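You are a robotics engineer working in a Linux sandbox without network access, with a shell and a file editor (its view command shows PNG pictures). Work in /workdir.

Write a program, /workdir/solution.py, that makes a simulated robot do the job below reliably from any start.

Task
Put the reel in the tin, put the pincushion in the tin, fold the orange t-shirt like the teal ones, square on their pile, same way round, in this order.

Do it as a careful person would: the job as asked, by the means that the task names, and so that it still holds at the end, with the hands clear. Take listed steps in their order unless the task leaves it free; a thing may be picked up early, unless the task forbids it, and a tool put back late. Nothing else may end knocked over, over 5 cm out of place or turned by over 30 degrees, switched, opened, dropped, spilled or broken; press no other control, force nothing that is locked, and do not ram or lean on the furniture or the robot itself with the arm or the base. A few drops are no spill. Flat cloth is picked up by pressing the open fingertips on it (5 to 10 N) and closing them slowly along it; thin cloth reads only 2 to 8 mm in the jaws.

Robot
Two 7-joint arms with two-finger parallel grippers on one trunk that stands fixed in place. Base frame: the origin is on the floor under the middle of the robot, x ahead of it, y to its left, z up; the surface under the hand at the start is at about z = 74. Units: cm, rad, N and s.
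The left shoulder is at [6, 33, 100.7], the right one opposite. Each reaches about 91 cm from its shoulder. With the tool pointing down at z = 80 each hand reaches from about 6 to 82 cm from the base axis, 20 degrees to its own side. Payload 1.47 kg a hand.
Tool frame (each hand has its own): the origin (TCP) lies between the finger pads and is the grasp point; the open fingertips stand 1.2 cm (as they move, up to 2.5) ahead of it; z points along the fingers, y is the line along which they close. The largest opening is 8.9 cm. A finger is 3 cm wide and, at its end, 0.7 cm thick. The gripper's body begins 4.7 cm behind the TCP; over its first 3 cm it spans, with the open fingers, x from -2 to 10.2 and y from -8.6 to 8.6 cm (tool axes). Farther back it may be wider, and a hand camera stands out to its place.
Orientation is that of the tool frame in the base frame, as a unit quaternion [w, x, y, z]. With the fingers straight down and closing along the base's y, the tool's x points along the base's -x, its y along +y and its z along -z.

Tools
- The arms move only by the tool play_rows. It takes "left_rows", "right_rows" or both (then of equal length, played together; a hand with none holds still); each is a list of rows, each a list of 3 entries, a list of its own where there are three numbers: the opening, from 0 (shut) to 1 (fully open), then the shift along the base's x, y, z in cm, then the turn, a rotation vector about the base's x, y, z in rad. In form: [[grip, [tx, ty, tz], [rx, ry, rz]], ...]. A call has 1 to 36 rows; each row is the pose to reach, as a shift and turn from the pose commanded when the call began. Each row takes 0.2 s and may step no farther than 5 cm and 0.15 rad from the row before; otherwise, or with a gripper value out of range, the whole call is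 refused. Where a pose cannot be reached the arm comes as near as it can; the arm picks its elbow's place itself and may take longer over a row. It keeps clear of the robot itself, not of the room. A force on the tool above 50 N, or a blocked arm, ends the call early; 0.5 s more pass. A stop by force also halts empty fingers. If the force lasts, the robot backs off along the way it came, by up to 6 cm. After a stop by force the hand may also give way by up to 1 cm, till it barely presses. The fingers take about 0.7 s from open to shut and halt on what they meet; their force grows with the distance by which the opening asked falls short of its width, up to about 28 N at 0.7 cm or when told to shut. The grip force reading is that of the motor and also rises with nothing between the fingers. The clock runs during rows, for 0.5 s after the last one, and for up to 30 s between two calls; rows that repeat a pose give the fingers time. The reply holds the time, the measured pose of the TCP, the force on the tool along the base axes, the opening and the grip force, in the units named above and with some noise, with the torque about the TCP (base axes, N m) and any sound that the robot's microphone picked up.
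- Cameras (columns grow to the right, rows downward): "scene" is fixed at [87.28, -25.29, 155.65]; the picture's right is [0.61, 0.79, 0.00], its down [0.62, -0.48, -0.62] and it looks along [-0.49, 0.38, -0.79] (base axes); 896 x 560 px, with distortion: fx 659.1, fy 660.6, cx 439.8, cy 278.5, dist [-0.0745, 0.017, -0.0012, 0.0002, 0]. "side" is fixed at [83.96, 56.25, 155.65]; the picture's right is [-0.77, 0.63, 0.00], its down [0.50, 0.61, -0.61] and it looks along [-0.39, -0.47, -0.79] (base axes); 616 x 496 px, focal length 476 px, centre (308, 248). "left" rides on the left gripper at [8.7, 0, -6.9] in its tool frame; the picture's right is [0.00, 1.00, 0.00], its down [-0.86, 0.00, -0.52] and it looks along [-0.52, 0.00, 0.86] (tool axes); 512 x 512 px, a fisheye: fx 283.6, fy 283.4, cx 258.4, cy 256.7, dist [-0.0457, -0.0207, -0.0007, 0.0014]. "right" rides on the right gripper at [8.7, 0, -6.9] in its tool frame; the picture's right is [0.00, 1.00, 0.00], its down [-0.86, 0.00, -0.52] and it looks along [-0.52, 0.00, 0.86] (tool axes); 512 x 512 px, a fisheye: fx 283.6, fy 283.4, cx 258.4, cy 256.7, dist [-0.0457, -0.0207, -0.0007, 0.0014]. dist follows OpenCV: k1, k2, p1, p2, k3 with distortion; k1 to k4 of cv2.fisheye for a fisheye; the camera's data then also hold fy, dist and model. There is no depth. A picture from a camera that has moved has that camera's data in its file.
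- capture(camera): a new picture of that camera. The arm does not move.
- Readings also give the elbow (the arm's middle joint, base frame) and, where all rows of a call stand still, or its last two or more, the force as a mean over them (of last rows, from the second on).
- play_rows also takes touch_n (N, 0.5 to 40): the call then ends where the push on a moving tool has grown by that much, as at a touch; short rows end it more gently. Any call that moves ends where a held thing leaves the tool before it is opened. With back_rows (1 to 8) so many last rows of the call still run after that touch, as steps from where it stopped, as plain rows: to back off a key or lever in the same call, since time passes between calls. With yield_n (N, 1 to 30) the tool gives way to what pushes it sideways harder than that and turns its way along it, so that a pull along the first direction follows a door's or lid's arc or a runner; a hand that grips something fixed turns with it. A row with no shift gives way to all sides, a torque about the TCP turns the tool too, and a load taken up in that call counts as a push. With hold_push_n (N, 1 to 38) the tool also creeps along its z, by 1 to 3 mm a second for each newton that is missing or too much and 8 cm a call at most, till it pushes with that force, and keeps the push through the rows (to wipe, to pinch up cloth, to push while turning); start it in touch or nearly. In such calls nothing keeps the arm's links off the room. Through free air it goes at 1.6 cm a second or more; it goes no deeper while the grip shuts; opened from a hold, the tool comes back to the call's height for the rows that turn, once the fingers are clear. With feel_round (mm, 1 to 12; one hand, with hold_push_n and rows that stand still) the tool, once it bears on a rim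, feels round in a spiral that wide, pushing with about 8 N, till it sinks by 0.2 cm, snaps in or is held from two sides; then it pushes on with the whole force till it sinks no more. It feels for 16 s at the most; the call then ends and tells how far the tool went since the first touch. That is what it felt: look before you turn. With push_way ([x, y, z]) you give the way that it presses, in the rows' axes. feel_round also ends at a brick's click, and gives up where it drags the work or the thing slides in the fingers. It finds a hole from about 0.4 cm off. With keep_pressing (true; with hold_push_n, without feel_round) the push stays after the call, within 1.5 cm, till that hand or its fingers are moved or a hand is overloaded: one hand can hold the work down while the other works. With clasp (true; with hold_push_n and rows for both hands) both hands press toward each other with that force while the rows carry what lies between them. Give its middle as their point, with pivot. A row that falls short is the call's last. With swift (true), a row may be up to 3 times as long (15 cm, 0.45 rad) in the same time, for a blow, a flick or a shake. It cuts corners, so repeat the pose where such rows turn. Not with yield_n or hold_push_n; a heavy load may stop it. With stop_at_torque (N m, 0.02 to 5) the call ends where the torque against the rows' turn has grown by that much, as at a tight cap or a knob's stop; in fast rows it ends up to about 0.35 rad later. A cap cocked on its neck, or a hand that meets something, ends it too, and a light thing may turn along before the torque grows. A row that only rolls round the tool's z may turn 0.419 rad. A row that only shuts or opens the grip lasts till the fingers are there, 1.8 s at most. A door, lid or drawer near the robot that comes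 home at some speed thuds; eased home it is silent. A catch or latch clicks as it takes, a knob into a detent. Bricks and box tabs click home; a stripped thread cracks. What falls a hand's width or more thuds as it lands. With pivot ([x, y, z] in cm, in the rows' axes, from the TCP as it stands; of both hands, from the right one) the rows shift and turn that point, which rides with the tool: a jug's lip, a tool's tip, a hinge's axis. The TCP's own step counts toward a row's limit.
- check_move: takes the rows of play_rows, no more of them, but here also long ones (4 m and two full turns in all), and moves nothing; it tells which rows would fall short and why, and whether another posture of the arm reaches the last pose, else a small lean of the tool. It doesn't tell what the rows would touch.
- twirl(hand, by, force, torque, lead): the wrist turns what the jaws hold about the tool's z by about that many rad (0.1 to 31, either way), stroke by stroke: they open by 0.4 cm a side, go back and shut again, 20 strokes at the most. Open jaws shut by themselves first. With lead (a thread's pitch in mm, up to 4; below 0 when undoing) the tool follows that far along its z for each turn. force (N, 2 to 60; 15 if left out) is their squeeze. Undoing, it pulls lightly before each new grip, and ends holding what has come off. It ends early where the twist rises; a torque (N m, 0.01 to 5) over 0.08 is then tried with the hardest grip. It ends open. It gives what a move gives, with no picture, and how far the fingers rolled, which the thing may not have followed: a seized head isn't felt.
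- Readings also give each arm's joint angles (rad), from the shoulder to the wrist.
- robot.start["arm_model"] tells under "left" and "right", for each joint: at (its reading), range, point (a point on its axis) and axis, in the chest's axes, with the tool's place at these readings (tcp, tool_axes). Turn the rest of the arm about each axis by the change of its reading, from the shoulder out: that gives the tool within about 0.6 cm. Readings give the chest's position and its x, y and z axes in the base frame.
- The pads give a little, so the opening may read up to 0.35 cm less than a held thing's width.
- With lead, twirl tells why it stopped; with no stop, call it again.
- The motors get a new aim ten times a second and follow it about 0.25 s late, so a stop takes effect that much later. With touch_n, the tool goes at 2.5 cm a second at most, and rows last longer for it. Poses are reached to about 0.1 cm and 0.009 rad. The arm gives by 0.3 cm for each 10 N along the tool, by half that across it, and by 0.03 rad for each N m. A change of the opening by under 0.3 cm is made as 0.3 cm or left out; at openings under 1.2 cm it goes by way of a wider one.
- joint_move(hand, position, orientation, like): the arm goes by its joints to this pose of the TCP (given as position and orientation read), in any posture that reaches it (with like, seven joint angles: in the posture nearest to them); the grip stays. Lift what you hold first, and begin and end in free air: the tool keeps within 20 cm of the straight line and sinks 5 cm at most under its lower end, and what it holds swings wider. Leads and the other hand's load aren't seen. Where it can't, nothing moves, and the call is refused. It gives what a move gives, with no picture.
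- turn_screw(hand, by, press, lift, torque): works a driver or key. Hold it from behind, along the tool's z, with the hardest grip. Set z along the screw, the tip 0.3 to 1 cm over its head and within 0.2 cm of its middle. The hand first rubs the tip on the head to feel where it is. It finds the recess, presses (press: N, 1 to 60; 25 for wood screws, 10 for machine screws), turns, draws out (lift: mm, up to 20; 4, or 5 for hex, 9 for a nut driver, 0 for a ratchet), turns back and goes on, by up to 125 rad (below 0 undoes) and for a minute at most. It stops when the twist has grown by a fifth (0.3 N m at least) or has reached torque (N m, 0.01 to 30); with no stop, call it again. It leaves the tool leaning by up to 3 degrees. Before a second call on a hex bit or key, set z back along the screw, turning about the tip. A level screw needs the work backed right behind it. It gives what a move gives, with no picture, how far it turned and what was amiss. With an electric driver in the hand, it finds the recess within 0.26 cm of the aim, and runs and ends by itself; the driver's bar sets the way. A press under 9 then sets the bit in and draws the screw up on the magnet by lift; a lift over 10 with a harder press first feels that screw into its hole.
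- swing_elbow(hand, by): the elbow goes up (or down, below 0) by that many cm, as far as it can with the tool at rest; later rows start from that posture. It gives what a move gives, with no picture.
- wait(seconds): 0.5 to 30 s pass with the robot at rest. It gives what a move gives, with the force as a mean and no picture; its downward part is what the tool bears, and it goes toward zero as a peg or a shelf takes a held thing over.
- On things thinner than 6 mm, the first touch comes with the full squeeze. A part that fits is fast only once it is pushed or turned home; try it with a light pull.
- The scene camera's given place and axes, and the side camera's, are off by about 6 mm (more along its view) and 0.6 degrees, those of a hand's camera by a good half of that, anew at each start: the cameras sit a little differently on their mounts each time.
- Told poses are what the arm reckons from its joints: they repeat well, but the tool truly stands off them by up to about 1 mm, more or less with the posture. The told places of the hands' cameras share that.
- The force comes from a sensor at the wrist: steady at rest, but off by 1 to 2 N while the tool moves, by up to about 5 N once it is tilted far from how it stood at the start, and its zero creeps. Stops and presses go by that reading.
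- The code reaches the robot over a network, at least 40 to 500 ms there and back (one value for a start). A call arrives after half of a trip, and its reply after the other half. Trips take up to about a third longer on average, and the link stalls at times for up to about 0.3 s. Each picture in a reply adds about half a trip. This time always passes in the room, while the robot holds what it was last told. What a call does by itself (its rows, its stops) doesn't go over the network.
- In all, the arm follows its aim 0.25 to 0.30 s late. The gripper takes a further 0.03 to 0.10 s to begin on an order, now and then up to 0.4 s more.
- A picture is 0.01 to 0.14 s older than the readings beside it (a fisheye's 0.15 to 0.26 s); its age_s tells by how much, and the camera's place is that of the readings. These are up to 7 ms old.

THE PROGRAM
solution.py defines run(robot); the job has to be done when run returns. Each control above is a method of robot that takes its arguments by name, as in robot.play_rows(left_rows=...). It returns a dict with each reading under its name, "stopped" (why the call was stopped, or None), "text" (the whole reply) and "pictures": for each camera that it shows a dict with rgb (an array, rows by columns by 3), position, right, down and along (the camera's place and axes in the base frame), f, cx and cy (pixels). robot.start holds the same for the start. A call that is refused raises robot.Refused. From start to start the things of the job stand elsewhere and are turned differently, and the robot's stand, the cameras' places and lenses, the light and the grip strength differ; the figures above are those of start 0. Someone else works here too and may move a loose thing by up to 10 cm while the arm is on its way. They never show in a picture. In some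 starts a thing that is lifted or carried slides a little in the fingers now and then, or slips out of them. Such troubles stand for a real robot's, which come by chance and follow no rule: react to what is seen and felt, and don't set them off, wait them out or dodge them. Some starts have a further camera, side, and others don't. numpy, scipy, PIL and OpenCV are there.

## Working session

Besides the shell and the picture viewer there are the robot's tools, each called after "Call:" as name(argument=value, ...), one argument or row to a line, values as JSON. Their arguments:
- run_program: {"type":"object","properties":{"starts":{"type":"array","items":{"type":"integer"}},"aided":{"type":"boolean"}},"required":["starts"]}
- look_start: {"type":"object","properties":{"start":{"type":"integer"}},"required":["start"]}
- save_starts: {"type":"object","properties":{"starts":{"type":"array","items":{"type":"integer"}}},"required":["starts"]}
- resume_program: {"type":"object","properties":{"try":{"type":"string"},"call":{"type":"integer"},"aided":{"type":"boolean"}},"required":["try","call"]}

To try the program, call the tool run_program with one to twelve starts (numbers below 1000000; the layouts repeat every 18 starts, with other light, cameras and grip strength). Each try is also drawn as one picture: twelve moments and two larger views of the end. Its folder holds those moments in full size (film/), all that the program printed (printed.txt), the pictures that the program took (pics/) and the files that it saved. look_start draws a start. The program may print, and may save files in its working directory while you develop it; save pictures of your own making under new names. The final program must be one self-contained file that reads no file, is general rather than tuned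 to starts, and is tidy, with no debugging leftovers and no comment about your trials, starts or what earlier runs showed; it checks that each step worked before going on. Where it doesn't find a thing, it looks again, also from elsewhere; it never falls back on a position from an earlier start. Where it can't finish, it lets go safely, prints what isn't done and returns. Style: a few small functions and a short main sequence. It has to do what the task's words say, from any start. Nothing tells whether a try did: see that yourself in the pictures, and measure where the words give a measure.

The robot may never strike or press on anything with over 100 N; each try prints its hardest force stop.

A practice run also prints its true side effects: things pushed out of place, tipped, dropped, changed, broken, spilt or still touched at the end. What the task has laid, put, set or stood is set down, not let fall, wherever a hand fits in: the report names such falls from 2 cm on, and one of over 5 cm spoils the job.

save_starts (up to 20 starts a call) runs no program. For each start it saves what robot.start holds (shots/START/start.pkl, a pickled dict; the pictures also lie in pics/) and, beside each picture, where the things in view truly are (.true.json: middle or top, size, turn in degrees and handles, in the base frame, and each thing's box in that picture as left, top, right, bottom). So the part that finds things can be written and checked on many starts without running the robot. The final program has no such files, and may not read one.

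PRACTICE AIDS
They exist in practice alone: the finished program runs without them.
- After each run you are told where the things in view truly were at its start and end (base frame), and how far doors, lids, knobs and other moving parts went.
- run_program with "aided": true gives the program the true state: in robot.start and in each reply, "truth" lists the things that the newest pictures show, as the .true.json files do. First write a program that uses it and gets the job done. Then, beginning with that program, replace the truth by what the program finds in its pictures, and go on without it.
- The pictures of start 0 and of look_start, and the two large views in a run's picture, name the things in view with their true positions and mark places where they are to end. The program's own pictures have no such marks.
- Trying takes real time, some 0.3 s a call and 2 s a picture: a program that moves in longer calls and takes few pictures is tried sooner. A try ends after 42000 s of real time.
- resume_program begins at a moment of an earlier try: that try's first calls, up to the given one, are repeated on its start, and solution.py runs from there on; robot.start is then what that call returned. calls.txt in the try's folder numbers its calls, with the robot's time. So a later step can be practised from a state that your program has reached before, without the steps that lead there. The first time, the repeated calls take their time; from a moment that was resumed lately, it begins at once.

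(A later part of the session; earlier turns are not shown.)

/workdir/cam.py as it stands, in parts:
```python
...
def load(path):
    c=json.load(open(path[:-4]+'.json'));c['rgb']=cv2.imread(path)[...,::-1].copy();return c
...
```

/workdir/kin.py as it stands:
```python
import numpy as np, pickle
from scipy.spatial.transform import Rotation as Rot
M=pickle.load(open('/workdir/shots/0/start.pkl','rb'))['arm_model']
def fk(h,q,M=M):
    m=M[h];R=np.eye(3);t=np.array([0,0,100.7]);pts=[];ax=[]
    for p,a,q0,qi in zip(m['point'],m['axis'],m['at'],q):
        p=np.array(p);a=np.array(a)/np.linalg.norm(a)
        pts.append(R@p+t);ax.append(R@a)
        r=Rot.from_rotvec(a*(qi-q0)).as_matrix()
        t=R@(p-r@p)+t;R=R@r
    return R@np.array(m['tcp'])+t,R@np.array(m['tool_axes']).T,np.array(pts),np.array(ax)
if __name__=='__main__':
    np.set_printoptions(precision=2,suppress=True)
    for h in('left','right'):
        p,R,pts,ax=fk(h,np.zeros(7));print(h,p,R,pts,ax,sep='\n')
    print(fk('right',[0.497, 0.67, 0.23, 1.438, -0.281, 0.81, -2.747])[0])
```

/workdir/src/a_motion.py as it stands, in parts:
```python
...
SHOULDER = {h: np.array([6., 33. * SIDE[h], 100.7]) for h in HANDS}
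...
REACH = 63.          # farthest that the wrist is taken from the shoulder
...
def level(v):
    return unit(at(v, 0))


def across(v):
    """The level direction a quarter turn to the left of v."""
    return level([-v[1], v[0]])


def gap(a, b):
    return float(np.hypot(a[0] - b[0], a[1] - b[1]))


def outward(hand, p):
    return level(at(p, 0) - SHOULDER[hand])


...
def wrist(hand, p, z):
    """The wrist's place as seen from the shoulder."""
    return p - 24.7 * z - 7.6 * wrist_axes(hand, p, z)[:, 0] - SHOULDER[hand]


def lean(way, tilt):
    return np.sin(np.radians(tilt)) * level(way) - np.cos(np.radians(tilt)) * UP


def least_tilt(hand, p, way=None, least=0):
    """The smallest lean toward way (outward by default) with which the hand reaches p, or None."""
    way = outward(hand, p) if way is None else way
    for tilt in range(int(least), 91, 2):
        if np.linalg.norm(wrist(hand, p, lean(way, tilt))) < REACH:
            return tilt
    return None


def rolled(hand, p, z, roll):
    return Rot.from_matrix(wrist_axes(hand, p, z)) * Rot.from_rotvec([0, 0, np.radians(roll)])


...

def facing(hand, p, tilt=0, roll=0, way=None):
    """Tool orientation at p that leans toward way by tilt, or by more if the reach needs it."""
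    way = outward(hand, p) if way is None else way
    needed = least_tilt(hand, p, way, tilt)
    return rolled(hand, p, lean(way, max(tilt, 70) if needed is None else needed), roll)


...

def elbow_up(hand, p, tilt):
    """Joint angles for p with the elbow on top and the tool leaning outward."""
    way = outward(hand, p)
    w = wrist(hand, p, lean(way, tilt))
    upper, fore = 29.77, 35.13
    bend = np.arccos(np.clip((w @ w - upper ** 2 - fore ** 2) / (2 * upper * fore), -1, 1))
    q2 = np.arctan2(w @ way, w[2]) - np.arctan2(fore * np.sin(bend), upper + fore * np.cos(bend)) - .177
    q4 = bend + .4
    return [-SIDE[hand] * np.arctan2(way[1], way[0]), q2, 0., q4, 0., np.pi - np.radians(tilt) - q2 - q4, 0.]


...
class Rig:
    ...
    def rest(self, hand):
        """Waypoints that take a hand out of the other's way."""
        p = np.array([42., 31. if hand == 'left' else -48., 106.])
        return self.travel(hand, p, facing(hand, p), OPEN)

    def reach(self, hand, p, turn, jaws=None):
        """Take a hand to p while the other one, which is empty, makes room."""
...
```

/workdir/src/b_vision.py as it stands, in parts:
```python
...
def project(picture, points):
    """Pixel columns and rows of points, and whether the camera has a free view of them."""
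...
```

View /workdir/view/m.png

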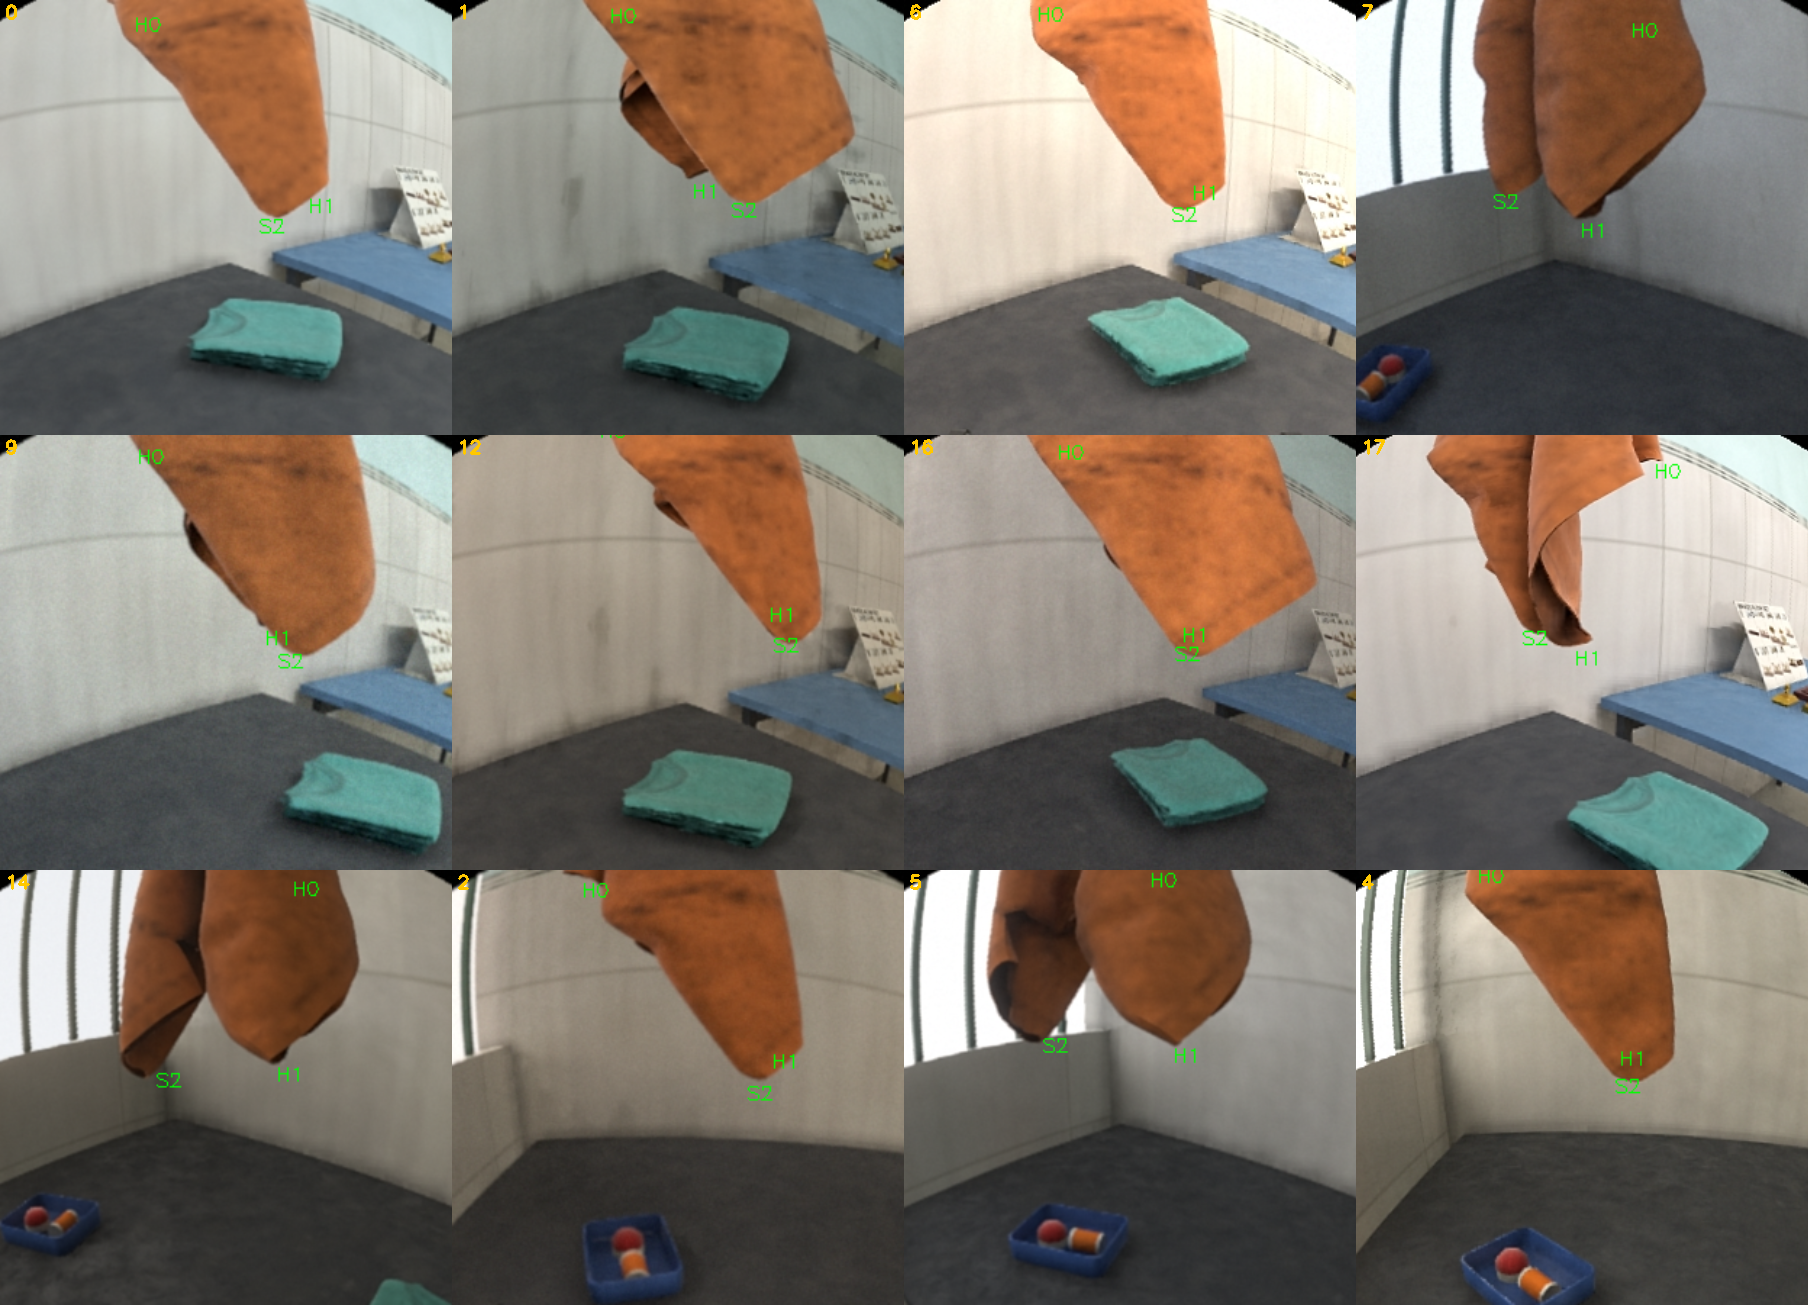

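```bash
cd /workdir && for s in 17 7 14 5; do grep -A6 "^plan" runs/006_start$s/log.txt | cut -c1-220 | grep -v pic; grep span runs/006_start$s/log.txt; done; for s in 0 4 16; do echo == $s; grep -B100 "^plan" runs/006_start$s/log.txt | grep -v " pic " | cut -c1-135 | grep "pick\|set_down\|TEXT" | grep -v "find\|force on the tool changed"; done
```

```text
plan 8.777866468509654 [49.  0.  0.] [1. 0. 0.]
#53 play_ 7 ['find:478', 'take_heap:607'] t=83.2 r=352 L[60.0,8.0,106.1] F[-0.1,0.0,-0.8] o=8.89 e=28 q=[0.4,0.3,0.1,1.4,-0.0,1.3,0.0] R[42.1,-47.8,106.0] F[0.2,0.0,0.0] o=8.89 e=-34 q=[-0.1,-0.3,-0.2,2.1,-0.1,1.4,0.1]
#55 play_ 1 ['take_heap:608', 'run:737'] t=84.9 r=358 L[60.0,7.9,105.8] F[-0.2,0.1,-0.7] o=8.89 e=28 q=[0.4,0.3,0.1,1.4,-0.0,1.3,0.0]
#57 play_ 15 ['take_heap:616', 'run:737'] t=89.5 r=371 L[42.0,30.9,106.0] F[-0.3,0.0,-0.2] o=8.89 e=35 q=[0.2,-0.4,-0.1,2.2,-0.1,1.4,0.1] R[76.5,-3.0,82.9] F[1.1,-0.2,-0.5] o=5.76 e=-23 q=[0.4,1.0,0.1,0.9,-0.1,0.9,0.0]
#58 play_ 4 ['take_heap:617', 'run:737'] t=92.1 r=620 R[76.5,-2.9,77.2] F[0.4,0.2,4.6] o=0.59 e=-22 q=[0.4,1.1,0.1,0.9,-0.1,0.8,0.0]
span 41.616040407339575 em -1
plan 16.052567158123125 [49. 19.  0.] [1. 0. 0.]
#55 play_ 8 ['find:478', 'take_heap:607'] t=80.0 r=350 L[54.9,13.1,106.0] F[-0.2,-0.1,0.4] o=8.88 e=31 q=[0.2,0.0,0.2,1.8,-0.0,1.2,0.0] R[42.1,-47.8,105.9] F[-0.2,-0.1,0.1] o=8.88 e=-33 q=[-0.1,-0.3,-0.2,2.1,-0.1,1.4,0.1
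#57 play_ 1 ['take_heap:608', 'run:737'] t=81.9 r=358 L[54.7,12.7,105.9] F[0.2,0.2,0.2] o=8.88 e=31 q=[0.2,0.1,0.2,1.8,-0.0,1.2,0.0]
#59 play_ 8 ['take_heap:616', 'run:737'] t=84.6 r=368 L[70.3,1.5,82.8] F[-0.2,-0.4,-0.2] o=5.85 e=23 q=[0.3,1.0,0.2,0.9,-0.2,1.2,-0.3]
#60 play_ 4 ['take_heap:617', 'run:737'] t=87.9 r=638 L[70.3,1.4,76.9] F[-0.1,-0.2,1.0] o=0.48 e=22 q=[0.3,1.1,0.2,0.9,-0.2,1.1,-0.3]
span 42.436896758401154 em -1
plan 10.204148354723094 [49. 27.  0.] [ 0.9961947  -0.08715574  0.        ]
#53 play_ 10 ['find:478', 'take_heap:607'] t=73.9 r=311 L[60.3,24.4,106.0] F[-0.1,0.1,-0.1] o=8.87 e=32 q=[0.2,0.1,-0.0,1.7,0.0,1.2,-0.0] R[42.1,-47.8,106.0] F[0.0,-0.1,0.0] o=8.87 e=-33 q=[-0.1,-0.3,-0.2,2.1,-0.1,1.4,0.
#55 play_ 1 ['take_heap:608', 'run:737'] t=75.7 r=319 L[60.0,24.0,105.9] F[0.0,0.2,-0.5] o=8.87 e=32 q=[0.2,0.1,-0.0,1.7,-0.0,1.2,0.0]
#57 play_ 8 ['take_heap:616', 'run:737'] t=78.9 r=328 L[75.2,13.7,82.9] F[-0.1,0.1,-0.1] o=5.81 e=27 q=[0.2,1.0,0.1,0.9,-0.0,1.1,-0.7]
#58 play_ 4 ['take_heap:617', 'run:737'] t=82.1 r=607 L[75.2,13.7,76.8] F[-0.1,0.2,1.4] o=0.65 e=27 q=[0.2,1.1,0.1,1.0,-0.1,1.0,-0.7]
span 42.532654410224055 em -1
plan 42.5014301720487 [53.  6.  0.] [1. 0. 0.]
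#53 play_ 8 ['find:478', 'take_heap:607'] t=91.0 r=330 L[66.3,14.7,106.0] F[-0.2,0.5,-0.3] o=8.85 e=28 q=[0.2,0.4,0.1,1.2,-0.0,1.3,0.0] R[42.0,-48.1,106.0] F[0.0,-0.1,0.1] o=8.88 e=-33 q=[-0.2,-0.3,-0.2,2.1,-0.1,1.4,0.1]
#55 play_ 1 ['take_heap:608', 'run:737'] t=93.2 r=339 L[66.3,14.4,105.9] F[-0.1,0.3,-0.1] o=8.85 e=28 q=[0.2,0.4,0.1,1.2,-0.0,1.3,0.0]
#57 play_ 8 ['take_heap:616', 'run:737'] t=96.0 r=348 L[85.0,8.4,82.8] F[-0.1,0.4,-0.3] o=5.8 e=25 q=[0.3,1.1,0.1,0.9,-0.0,0.5,-0.1]
#58 play_ 4 ['take_heap:617', 'run:737'] t=99.3 r=595 L[85.0,8.5,76.9] F[-1.0,1.0,2.1] o=0.47 e=25 q=[0.3,1.3,0.1,0.9,-0.0,0.4,-0.1]
span 40.27104796343315 em -1
== 0
#12 play_ 10 ['pick:529', 'put_in_tin:581'] t=20.9 r=73 L[50.9,7.5,83.8] F[0.9,-0.1,0.2] o=5.16 e=27 q=[0.3,0.3,0.2,2.0,-0.1,0.8,1.1]
#14 play_ 4 ['pick:534', 'put_in_tin:581'] t=25.3 r=91 L[50.8,7.6,76.8] F[-0.2,-0.1,-0.4] o=5.16 e=26 q=[0.3,0.5,0.2,2.1,-0.1,0.6,1.1]
#15 play_ 2 ['pick:536', 'put_in_tin:581'] t=27.1 r=99 L[50.8,7.6,76.7] F[0.5,0.2,0.2] o=2.56 e=26 q=[0.3,0.5,0.2,2.1,-0.1,0.6,1.1]
#16 play_ 5 ['pick:540', 'put_in_tin:581'] t=29.0 r=108 L[50.8,7.5,86.8] F[0.0,0.2,-0.3] o=2.56 e=28 q=[0.3,0.3,0.2,2.0,-0.1,0.9,1.1]
#19 play_ 5 ['set_down:547', 'put_in_tin:594'] t=34.0 r=129 L[55.5,33.8,85.2] F[0.1,-0.2,-0.1] o=2.56 e=33 q=[0.0,0.2,-0.1,2.1,0.0,0.8,
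#20 play_ 2 ['set_down:549', 'put_in_tin:594'] t=35.3 r=134 L[55.5,33.9,80.8] F[0.6,-0.3,-0.1] o=2.56 e=33 q=[0.0,0.3,-0.0,2.1,0.0,0.7,
#21 play_ 4 ['set_down:550', 'put_in_tin:594'] t=38.0 r=148 L[55.5,33.9,77.1] F[0.1,0.2,-0.1] o=2.56 e=33 q=[0.0,0.4,-0.0,2.1,0.0,0.6,0
#22 play_ 8 ['set_down:551', 'put_in_tin:594'] t=41.0 r=158 L[55.4,33.9,87.3] F[0.4,0.0,0.1] o=4.44 e=33 q=[0.0,0.2,-0.1,2.1,0.0,0.9,0.
#23 play_ 1 ['set_down:552', 'put_in_tin:594'] t=42.5 r=165 L[55.4,33.9,87.2] F[0.4,0.0,-0.1] o=8.84 e=33 q=[0.0,0.2,-0.1,2.1,0.0,0.9,0
#35 play_ 5 ['pick:529', 'put_in_tin:581'] t=60.1 r=231 L[48.3,-13.3,83.9] F[0.5,0.0,0.0] o=6.4 e=19 q=[0.6,0.7,0.3,1.5,-0.2,1.0,0.1]
#37 play_ 4 ['pick:534', 'put_in_tin:581'] t=64.5 r=244 L[48.3,-13.2,76.8] F[0.2,0.0,-0.4] o=6.4 e=18 q=[0.6,0.8,0.3,1.5,-0.3,0.9,0.2]
#38 play_ 2 ['pick:536', 'put_in_tin:581'] t=66.8 r=253 L[48.3,-13.2,76.8] F[0.3,0.0,-0.5] o=4.12 e=18 q=[0.6,0.8,0.3,1.5,-0.3,0.9,0.2]
#39 play_ 4 ['pick:540', 'put_in_tin:581'] t=68.6 r=260 L[48.3,-13.2,86.7] F[0.1,0.0,-0.9] o=4.12 e=20 q=[0.6,0.6,0.3,1.5,-0.2,1.1,0.1]
#42 play_ 5 ['set_down:547', 'put_in_tin:594'] t=74.7 r=294 L[60.4,37.1,85.1] F[0.3,-0.1,-0.6] o=4.12 e=34 q=[-0.0,0.4,-0.1,1.9,0.0,0.9
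#43 play_ 2 ['set_down:549', 'put_in_tin:594'] t=76.2 r=301 L[60.3,37.1,80.8] F[0.2,0.1,-0.7] o=4.12 e=34 q=[-0.0,0.5,-0.1,1.9,0.0,0.8,
#44 play_ 4 ['set_down:550', 'put_in_tin:594'] t=79.0 r=312 L[60.4,37.1,77.2] F[0.4,0.1,-0.4] o=4.12 e=34 q=[-0.0,0.5,-0.1,1.9,0.0,0.7,
#45 play_ 8 ['set_down:551', 'put_in_tin:594'] t=81.7 r=325 L[60.3,37.1,87.2] F[0.1,-0.1,-0.7] o=5.64 e=34 q=[-0.0,0.3,-0.1,1.9,0.0,0.9
#46 play_ 1 ['set_down:552', 'put_in_tin:594'] t=83.3 r=329 L[60.3,37.1,87.2] F[0.1,0.2,-0.7] o=8.88 e=34 q=[-0.0,0.3,-0.1,1.9,0.0,0.9,
== 4
#12 play_ 13 ['pick:529', 'put_in_tin:581'] t=16.7 r=70 R[71.8,-35.7,83.8] F[0.0,0.0,-0.7] o=5.2 e=-31 q=[0.1,0.8,-0.2,1.3,0.2,1.1,1.4]
#14 play_ 4 ['pick:534', 'put_in_tin:581'] t=20.2 r=79 R[71.7,-35.7,76.9] F[0.2,-0.2,0.2] o=5.2 e=-31 q=[0.1,0.9,-0.2,1.3,0.2,0.9,1.3]
#15 play_ 2 ['pick:536', 'put_in_tin:581'] t=21.7 r=86 R[71.7,-35.7,76.9] F[0.2,-0.2,0.2] o=2.55 e=-31 q=[0.1,0.9,-0.2,1.3,0.2,0.9,1.3]
#16 play_ 4 ['pick:540', 'put_in_tin:581'] t=23.2 r=92 R[71.7,-35.7,86.8] F[-0.3,-0.1,-0.1] o=2.55 e=-32 q=[0.1,0.8,-0.2,1.3,0.2,1.1,1.
#19 play_ 3 ['set_down:547', 'put_in_tin:594'] t=28.7 r=116 R[71.6,-16.7,85.3] F[0.3,-0.2,-0.1] o=2.55 e=-27 q=[0.2,0.8,0.0,1.1,-0.0,1.
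#20 play_ 2 ['set_down:549', 'put_in_tin:594'] t=30.4 r=123 R[71.6,-16.7,80.6] F[0.2,-0.1,-0.4] o=2.55 e=-27 q=[0.2,0.9,0.0,1.2,-0.0,1.
#21 play_ 4 ['set_down:550', 'put_in_tin:594'] t=32.8 r=133 R[71.6,-16.7,77.3] F[0.3,0.1,0.8] o=2.55 e=-27 q=[0.2,0.9,0.0,1.2,-0.0,1.0,
#22 play_ 7 ['set_down:551', 'put_in_tin:594'] t=35.3 r=144 R[71.6,-16.6,87.2] F[-0.1,0.4,0.3] o=4.45 e=-27 q=[0.2,0.8,0.0,1.1,-0.0,1.2
#23 play_ 1 ['set_down:552', 'put_in_tin:594'] t=36.5 r=147 R[71.5,-16.6,87.2] F[0.0,0.3,0.1] o=8.87 e=-27 q=[0.2,0.8,0.0,1.1,-0.0,1.2,
#35 play_ 4 ['pick:529', 'put_in_tin:581'] t=44.3 r=183 R[41.5,-47.4,83.8] F[-0.1,-0.1,0.1] o=6.39 e=-35 q=[-0.2,-0.1,-0.2,2.5,-0.0,0.7
#37 play_ 4 ['pick:534', 'put_in_tin:581'] t=47.8 r=193 R[41.5,-47.4,76.8] F[-0.3,0.1,-0.3] o=6.39 e=-36 q=[-0.2,0.1,-0.2,2.6,0.1,0.4,-
#38 play_ 2 ['pick:536', 'put_in_tin:581'] t=49.1 r=198 R[41.5,-47.4,76.8] F[-0.3,0.1,-0.2] o=4.15 e=-36 q=[-0.2,0.1,-0.2,2.6,0.1,0.4,-
#39 play_ 4 ['pick:540', 'put_in_tin:581'] t=50.5 r=205 R[41.4,-47.3,86.8] F[0.2,-0.3,-0.4] o=4.15 e=-34 q=[-0.2,-0.1,-0.2,2.5,-0.0,0.8
#42 play_ 4 ['set_down:547', 'put_in_tin:594'] t=54.7 r=231 R[77.5,-16.4,85.4] F[-0.2,-0.1,-0.3] o=4.15 e=-27 q=[0.2,1.0,0.0,0.9,-0.1,1
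#43 play_ 2 ['set_down:549', 'put_in_tin:594'] t=55.8 r=238 R[77.5,-16.4,80.8] F[-0.5,-0.4,-0.2] o=4.15 e=-27 q=[0.2,1.0,0.0,0.9,-0.1,1
#44 play_ 4 ['set_down:550', 'put_in_tin:594'] t=58.2 r=252 R[77.6,-16.5,77.5] F[-0.2,-0.2,0.6] o=4.15 e=-27 q=[0.2,1.1,0.0,0.9,-0.1,1.
#45 play_ 7 ['set_down:551', 'put_in_tin:594'] t=61.1 r=262 R[77.5,-16.6,87.4] F[-0.1,-0.1,0.2] o=5.64 e=-27 q=[0.2,1.0,0.0,0.8,-0.1,1.
#46 play_ 1 ['set_down:552', 'put_in_tin:594'] t=62.9 r=267 R[77.5,-16.4,87.4] F[-0.1,-0.2,0.4] o=8.84 e=-27 q=[0.2,1.0,0.0,0.8,-0.1,1.
== 16
#12 play_ 5 ['pick:529', 'put_in_tin:581'] t=16.0 r=63 L[54.7,12.5,83.9] F[-0.4,-0.2,-0.1] o=5.25 e=28 q=[0.3,0.4,0.1,2.0,-0.0,0.8,0.1]
#14 play_ 4 ['pick:534', 'put_in_tin:581'] t=19.5 r=75 L[54.8,12.7,76.8] F[-0.3,-0.2,-0.1] o=5.25 e=27 q=[0.3,0.5,0.1,2.0,-0.1,0.7,0.1]
#15 play_ 2 ['pick:536', 'put_in_tin:581'] t=20.9 r=83 L[54.8,12.7,76.8] F[-0.3,0.1,0.2] o=2.56 e=27 q=[0.3,0.5,0.1,2.0,-0.1,0.7,0.1]
#16 play_ 5 ['pick:540', 'put_in_tin:581'] t=22.5 r=91 L[54.7,12.6,86.8] F[-0.1,-0.4,-0.8] o=2.56 e=28 q=[0.3,0.3,0.1,1.9,-0.0,0.9,0.1]
#19 play_ 5 ['set_down:547', 'put_in_tin:594'] t=26.0 r=108 L[62.8,30.9,85.1] F[0.0,-0.2,-0.6] o=2.56 e=32 q=[0.0,0.5,0.0,1.8,-0.0,0.9,
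#20 play_ 2 ['set_down:549', 'put_in_tin:594'] t=27.0 r=116 L[62.9,30.9,80.8] F[-0.4,0.2,0.7] o=2.56 e=32 q=[0.0,0.5,0.0,1.8,-0.0,0.8,-
#21 play_ 4 ['set_down:550', 'put_in_tin:594'] t=29.4 r=127 L[62.9,30.9,77.1] F[-0.4,0.0,0.6] o=2.56 e=32 q=[0.0,0.6,0.0,1.8,-0.0,0.7,-
#22 play_ 8 ['set_down:551', 'put_in_tin:594'] t=32.0 r=136 L[62.8,30.9,87.2] F[0.0,0.2,-0.4] o=4.41 e=33 q=[0.0,0.4,0.0,1.8,-0.0,1.0,-
#23 play_ 1 ['set_down:552', 'put_in_tin:594'] t=33.2 r=141 L[62.9,30.9,87.2] F[0.0,0.0,-0.2] o=8.88 e=32 q=[0.0,0.4,0.0,1.8,-0.0,1.0,-
#35 play_ 5 ['pick:529', 'put_in_tin:581'] t=45.2 r=190 L[55.7,-22.6,83.9] F[-0.3,0.0,-1.0] o=6.45 e=14 q=[0.7,1.0,0.3,1.0,-0.3,1.0,0.1
#37 play_ 4 ['pick:534', 'put_in_tin:581'] t=48.6 r=217 L[55.7,-22.6,77.1] F[-0.4,-0.1,0.0] o=6.45 e=14 q=[0.7,1.1,0.3,1.0,-0.3,0.9,0.1
#38 play_ 2 ['pick:536', 'put_in_tin:581'] t=50.5 r=231 L[55.7,-22.6,77.2] F[-0.4,-0.2,0.2] o=4.2 e=14 q=[0.7,1.1,0.3,1.0,-0.3,0.9,0.1]
#39 play_ 4 ['pick:540', 'put_in_tin:581'] t=52.1 r=241 L[55.7,-22.6,87.0] F[-0.1,0.2,-0.2] o=4.2 e=14 q=[0.7,1.0,0.3,0.9,-0.3,1.0,0.1]
#42 play_ 5 ['set_down:547', 'put_in_tin:594'] t=56.8 r=265 L[67.6,27.6,85.6] F[0.0,-0.2,1.0] o=4.2 e=33 q=[-0.0,0.5,0.1,1.8,0.1,0.7,-0
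#43 play_ 2 ['set_down:549', 'put_in_tin:594'] t=57.8 r=270 L[67.3,27.7,80.8] F[0.3,-0.2,0.7] o=4.2 e=33 q=[-0.0,0.6,0.1,1.8,0.1,0.6,-0
#44 play_ 4 ['set_down:550', 'put_in_tin:594'] t=60.1 r=278 L[67.5,27.7,77.7] F[0.0,0.1,0.4] o=4.2 e=33 q=[-0.0,0.6,0.1,1.8,0.1,0.6,-0.
#45 play_ 7 ['set_down:551', 'put_in_tin:594'] t=62.3 r=284 L[67.4,27.7,87.4] F[0.2,-0.5,0.1] o=5.56 e=33 q=[-0.0,0.5,0.1,1.7,0.1,0.8,-
#46 play_ 1 ['set_down:552', 'put_in_tin:594'] t=63.5 r=288 L[67.4,27.6,87.4] F[-0.2,-0.4,0.2] o=8.88 e=33 q=[-0.0,0.5,0.1,1.7,0.1,0.8,
```

```bash
cd /workdir
python3 - <<'E'
import re
s=open('/workdir/src/a_motion.py').read()
a=s.index('def least_tilt'); b=s.index('def rolled')
s=s[:a]+'''def least_tilt(hand, p, way, wish=0):
    """The lean toward way that is nearest to wish and leaves the arm neither stretched nor cramped, or None."""
    for tilt in sorted(range(-44, 91, 2), key=lambda t: abs(t - wish)):
        w = wrist(hand, p, lean(way, tilt))
        if 28 < np.linalg.norm(w) < REACH and w @ outward(hand, p) > 22:
            return tilt
    return None


'''+s[b:]
a=s.index('def facing'); b=s.index('def elbow_up')
s=s[:a]+'''def facing(hand, p, tilt=0):
    """Tool orientation at p that leans away from the shoulder by tilt, or as the reach needs it."""
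    needed = least_tilt(hand, p, outward(hand, p), tilt)
    if needed is None:
        needed = 60 if gap(p, SHOULDER[hand]) > 50 else -44
    return rolled(hand, p, lean(outward(hand, p), needed), 0)


def squared(hand, p, camera, way, tilt=0):
    """Orientation with the camera on the given side, leaning toward way by tilt or as the reach needs it."""
    needed = least_tilt(hand, p, way, tilt)
    if needed is None:
        return None
    z = lean(way, needed)
    x = Rot.from_rotvec(across(way) * -np.radians(needed)).apply(level(camera))
    return Rot.from_matrix(np.stack([x, np.cross(z, x), z], 1))


def beside(hand, p, closing):
    """The camera's side, away from the shoulder, for jaws that close along the given line."""
    return across(closing) * (1 if across(closing) @ outward(hand, p) >= 0 else -1)


def upright(hand, p, closing, tilt=0):
    """Orientation with both fingertips level, closing along the given line, leaning only for reach."""
    way = beside(hand, p, closing)
    return squared(hand, p, way, way, tilt)


'''+s[b:]
s=s.replace("p = np.array([42., 31. if hand == 'left' else -48., 106.])","p = np.array([37., 36. if hand == 'left' else -44., 120.])")
open('/workdir/src/a_motion.py','w').write(s)
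E
cat > fake.py <<'E'
"""offline stand-in: DLS IK, synthetic pictures of flat polygons"""
import numpy as np, pickle, cv2, copy
from scipy.spatial.transform import Rotation as Rot
import kin
LIM=np.array(kin.M['left']['range'])
def ik(h,q,p,R,iters=12):
    q=np.array(q,float)
    for i in range(iters):
        t,A,pts,ax=kin.fk(h,q)
        e=np.r_[(p-t)/100,.3*Rot.from_matrix(R@A.T).as_rotvec()]
        J=np.r_[np.cross(ax,(t-pts)/100).T,.3*ax.T]
        Ji=J.T@np.linalg.inv(J@J.T+2e-4*np.eye(6))
        g=np.zeros(7);g[2]=-.03*q[2]
        near=np.maximum(q-(LIM[:,1]-.4),0)+np.minimum(q-(LIM[:,0]+.4),0);g-=.3*near
        d=Ji@e+(np.eye(7)-Ji@J)@g
        q=np.clip(q+d*min(1,.25/abs(d).max()),LIM[:,0],LIM[:,1])
        if i>2 and np.linalg.norm(e)<5e-4:break
    t,A,pts,ax=kin.fk(h,q)
    return q,np.linalg.norm(t-p),Rot.from_matrix(R@A.T).magnitude()
def seg(a,b,c,d):
    s=np.linspace(0,1,9)[:,None];P=a+(b-a)*s;Q=c+(d-c)*s
    return np.linalg.norm(P[:,None]-Q[None],axis=-1).min()
def links(h,q):
    t,A,pts,ax=kin.fk(h,q);w=t-24.7*A[:,2]-7.6*(pts[6]-pts[5]-((pts[6]-pts[5])@A[:,2])*A[:,2])/7.6
    el=pts[3];f=t-24.7*A[:,2]
    return [(pts[1],el,6),(el,pts[5],5),(pts[5],f,5),(f,t-6*A[:,2],5.5),(t-6*A[:,2],t,2.5),(t-7*A[:,2],t-7*A[:,2]+10*A[:,0],2.5)]
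class Fake:
    class Refused(Exception):pass
    def __init__(s,i,verbose=True):
        D=pickle.load(open(f'/workdir/shots/{i}/start.pkl','rb'));s.start=D;s.v=verbose
        s.q={h:np.array(D[h+'_joint angles']) for h in('left','right')};s.g={h:1. for h in s.q};s.t=0;s.held=.3;s.paint=None;s.truth=None;s.bad=[]
        s.cmd={h:kin.fk(h,s.q[h])[:2] for h in s.q}
    def read(s,text=''):
        r={'clock':s.t,'stopped':None,'text':text,'truth':s.truth,'pictures':{}}
        for h in s.q:
            t,A,pts,ax=kin.fk(h,s.q[h])
            r.update({h+'_position':t.tolist(),h+'_orientation':np.roll(Rot.from_matrix(A).as_quat(),1).tolist(),h+'_opening':max(s.g[h]*8.88,s.held),h+'_contact_force':[0,0,0],h+'_joint angles':s.q[h].tolist(),h+'_elbow':pts[3].tolist(),h+'_finger_force':0})
        return r
    def play_rows(s,left_rows=None,right_rows=None,**o):
        rows={h:r for h,r in(('left',left_rows),('right',right_rows)) if r};n=len(next(iter(rows.values())));assert 1<=n<=36 and all(len(r)==n for r in rows.values())
        base=dict(s.cmd);msg=[];Q={h:[] for h in rows};dmin=99;k3=3 if o.get('swift') else 1
        for k in range(n):
            for h,r in rows.items():
                g,d,w=r[k];p=base[h][0]+d;R=Rot.from_rotvec(w).as_matrix()@base[h][1]
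                assert np.linalg.norm(p-s.cmd[h][0])<=5.001*k3,'step';assert Rot.from_matrix(R@s.cmd[h][1].T).magnitude()<=.1501*k3,'turn'
                q,ep,er=ik(h,s.q[h],p,R,25);jump=abs(q-s.q[h]).max();s.q[h]=q;s.cmd[h]=(p,R);s.g[h]=g;Q[h].append(q)
                if ep>.5 or er>.04:msg.append(f'{h} short row {k} {ep:.1f} {er:.2f}')
                if jump>.5:msg.append(f'{h} jump {jump:.1f} row {k}')
            A,B=links('left',s.q['left']),links('right',s.q['right'])
            dmin=min(dmin,min(seg(a,b,c,d)-r1-r2 for a,b,r1 in A for c,d,r2 in B))
        s.t+=.2*n+.5
        for h in rows:
            q=np.array(Q[h])
            if abs(q[:,2]).max()>.8 or q[:,3].max()>2.72 or q[:,5].min()<-1 or abs(q[:,4]).max()>1.5 or abs(q[:,6]).max()>2.7:
                msg.append(f'{h} q3 {abs(q[:,2]).max():.1f} q4 {q[:,3].max():.2f} q5 {abs(q[:,4]).max():.1f} q6 {q[:,5].min():.1f} q7 {abs(q[:,6]).max():.1f}')
        if dmin<4:msg.append(f'arms {dmin:.0f}')
        return s.read('\n'.join('!! '+m for m in msg[:2]+msg[2:][-2:]))
    def joint_move(s,hand,position,orientation,like=None):
        R=Rot.from_quat(np.roll(orientation,-1)).as_matrix();s.q[hand]=ik(hand,like,np.array(position),R,50)[0];s.cmd[hand]=(np.array(position),R);s.t+=3;return s.read()
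    def swing_elbow(s,hand,by): s.t+=1;return s.read('!! swing')
    def wait(s,seconds): s.t+=seconds;return s.read()
    def capture(s,camera):
        c=dict(s.start['pictures'][camera])
        if camera in s.q:
            t,A,_,_=kin.fk(camera,s.q[camera]);c.update(position=(t+A@[8.7,0,-6.9]).tolist(),right=(A@[0,1,0]).tolist(),down=(A@[-.857,0,-.515]).tolist(),along=(A@[-.515,0,.857]).tolist())
        im=np.full_like(c['rgb'],70)
        from cam import project
        for P,col in (s.paint() if s.paint else []):
            P=np.array(P,float);P=np.concatenate([np.linspace(a,b,12) for a,b in zip(P,np.roll(P,-1,0))]);u,v=project(c,P);ok=u>-900
            if ok.sum()>2:cv2.fillPoly(im,[np.stack([u,v],1)[ok].round().astype('i4')],col)
        c['rgb']=im;return {'pictures':{camera:c},'truth':s.truth,'text':''}
E
python3 - <<'E'
import sys;sys.path.insert(0,'/workdir')
import kin,numpy as np
np.set_printoptions(precision=1,suppress=True)
t,A,pts,ax=kin.fk('left',[0,0.3,0,1.8,0,1.04,0]);print(t,A,pts,sep='\n')
E
```

```text
[60.8 33.  91.9]
[[ 1. -0.  0.]
 [-0. -1. -0.]
 [ 0.  0. -1.]]
[[  6.   33.  100.7]
 [  6.   33.  100.7]
 [ 14.7  33.  128.7]
 [ 19.7  33.  127.1]
 [ 53.2  33.  116.5]
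 [ 53.2  33.  116.5]
 [ 60.8  33.  106.8]]
```

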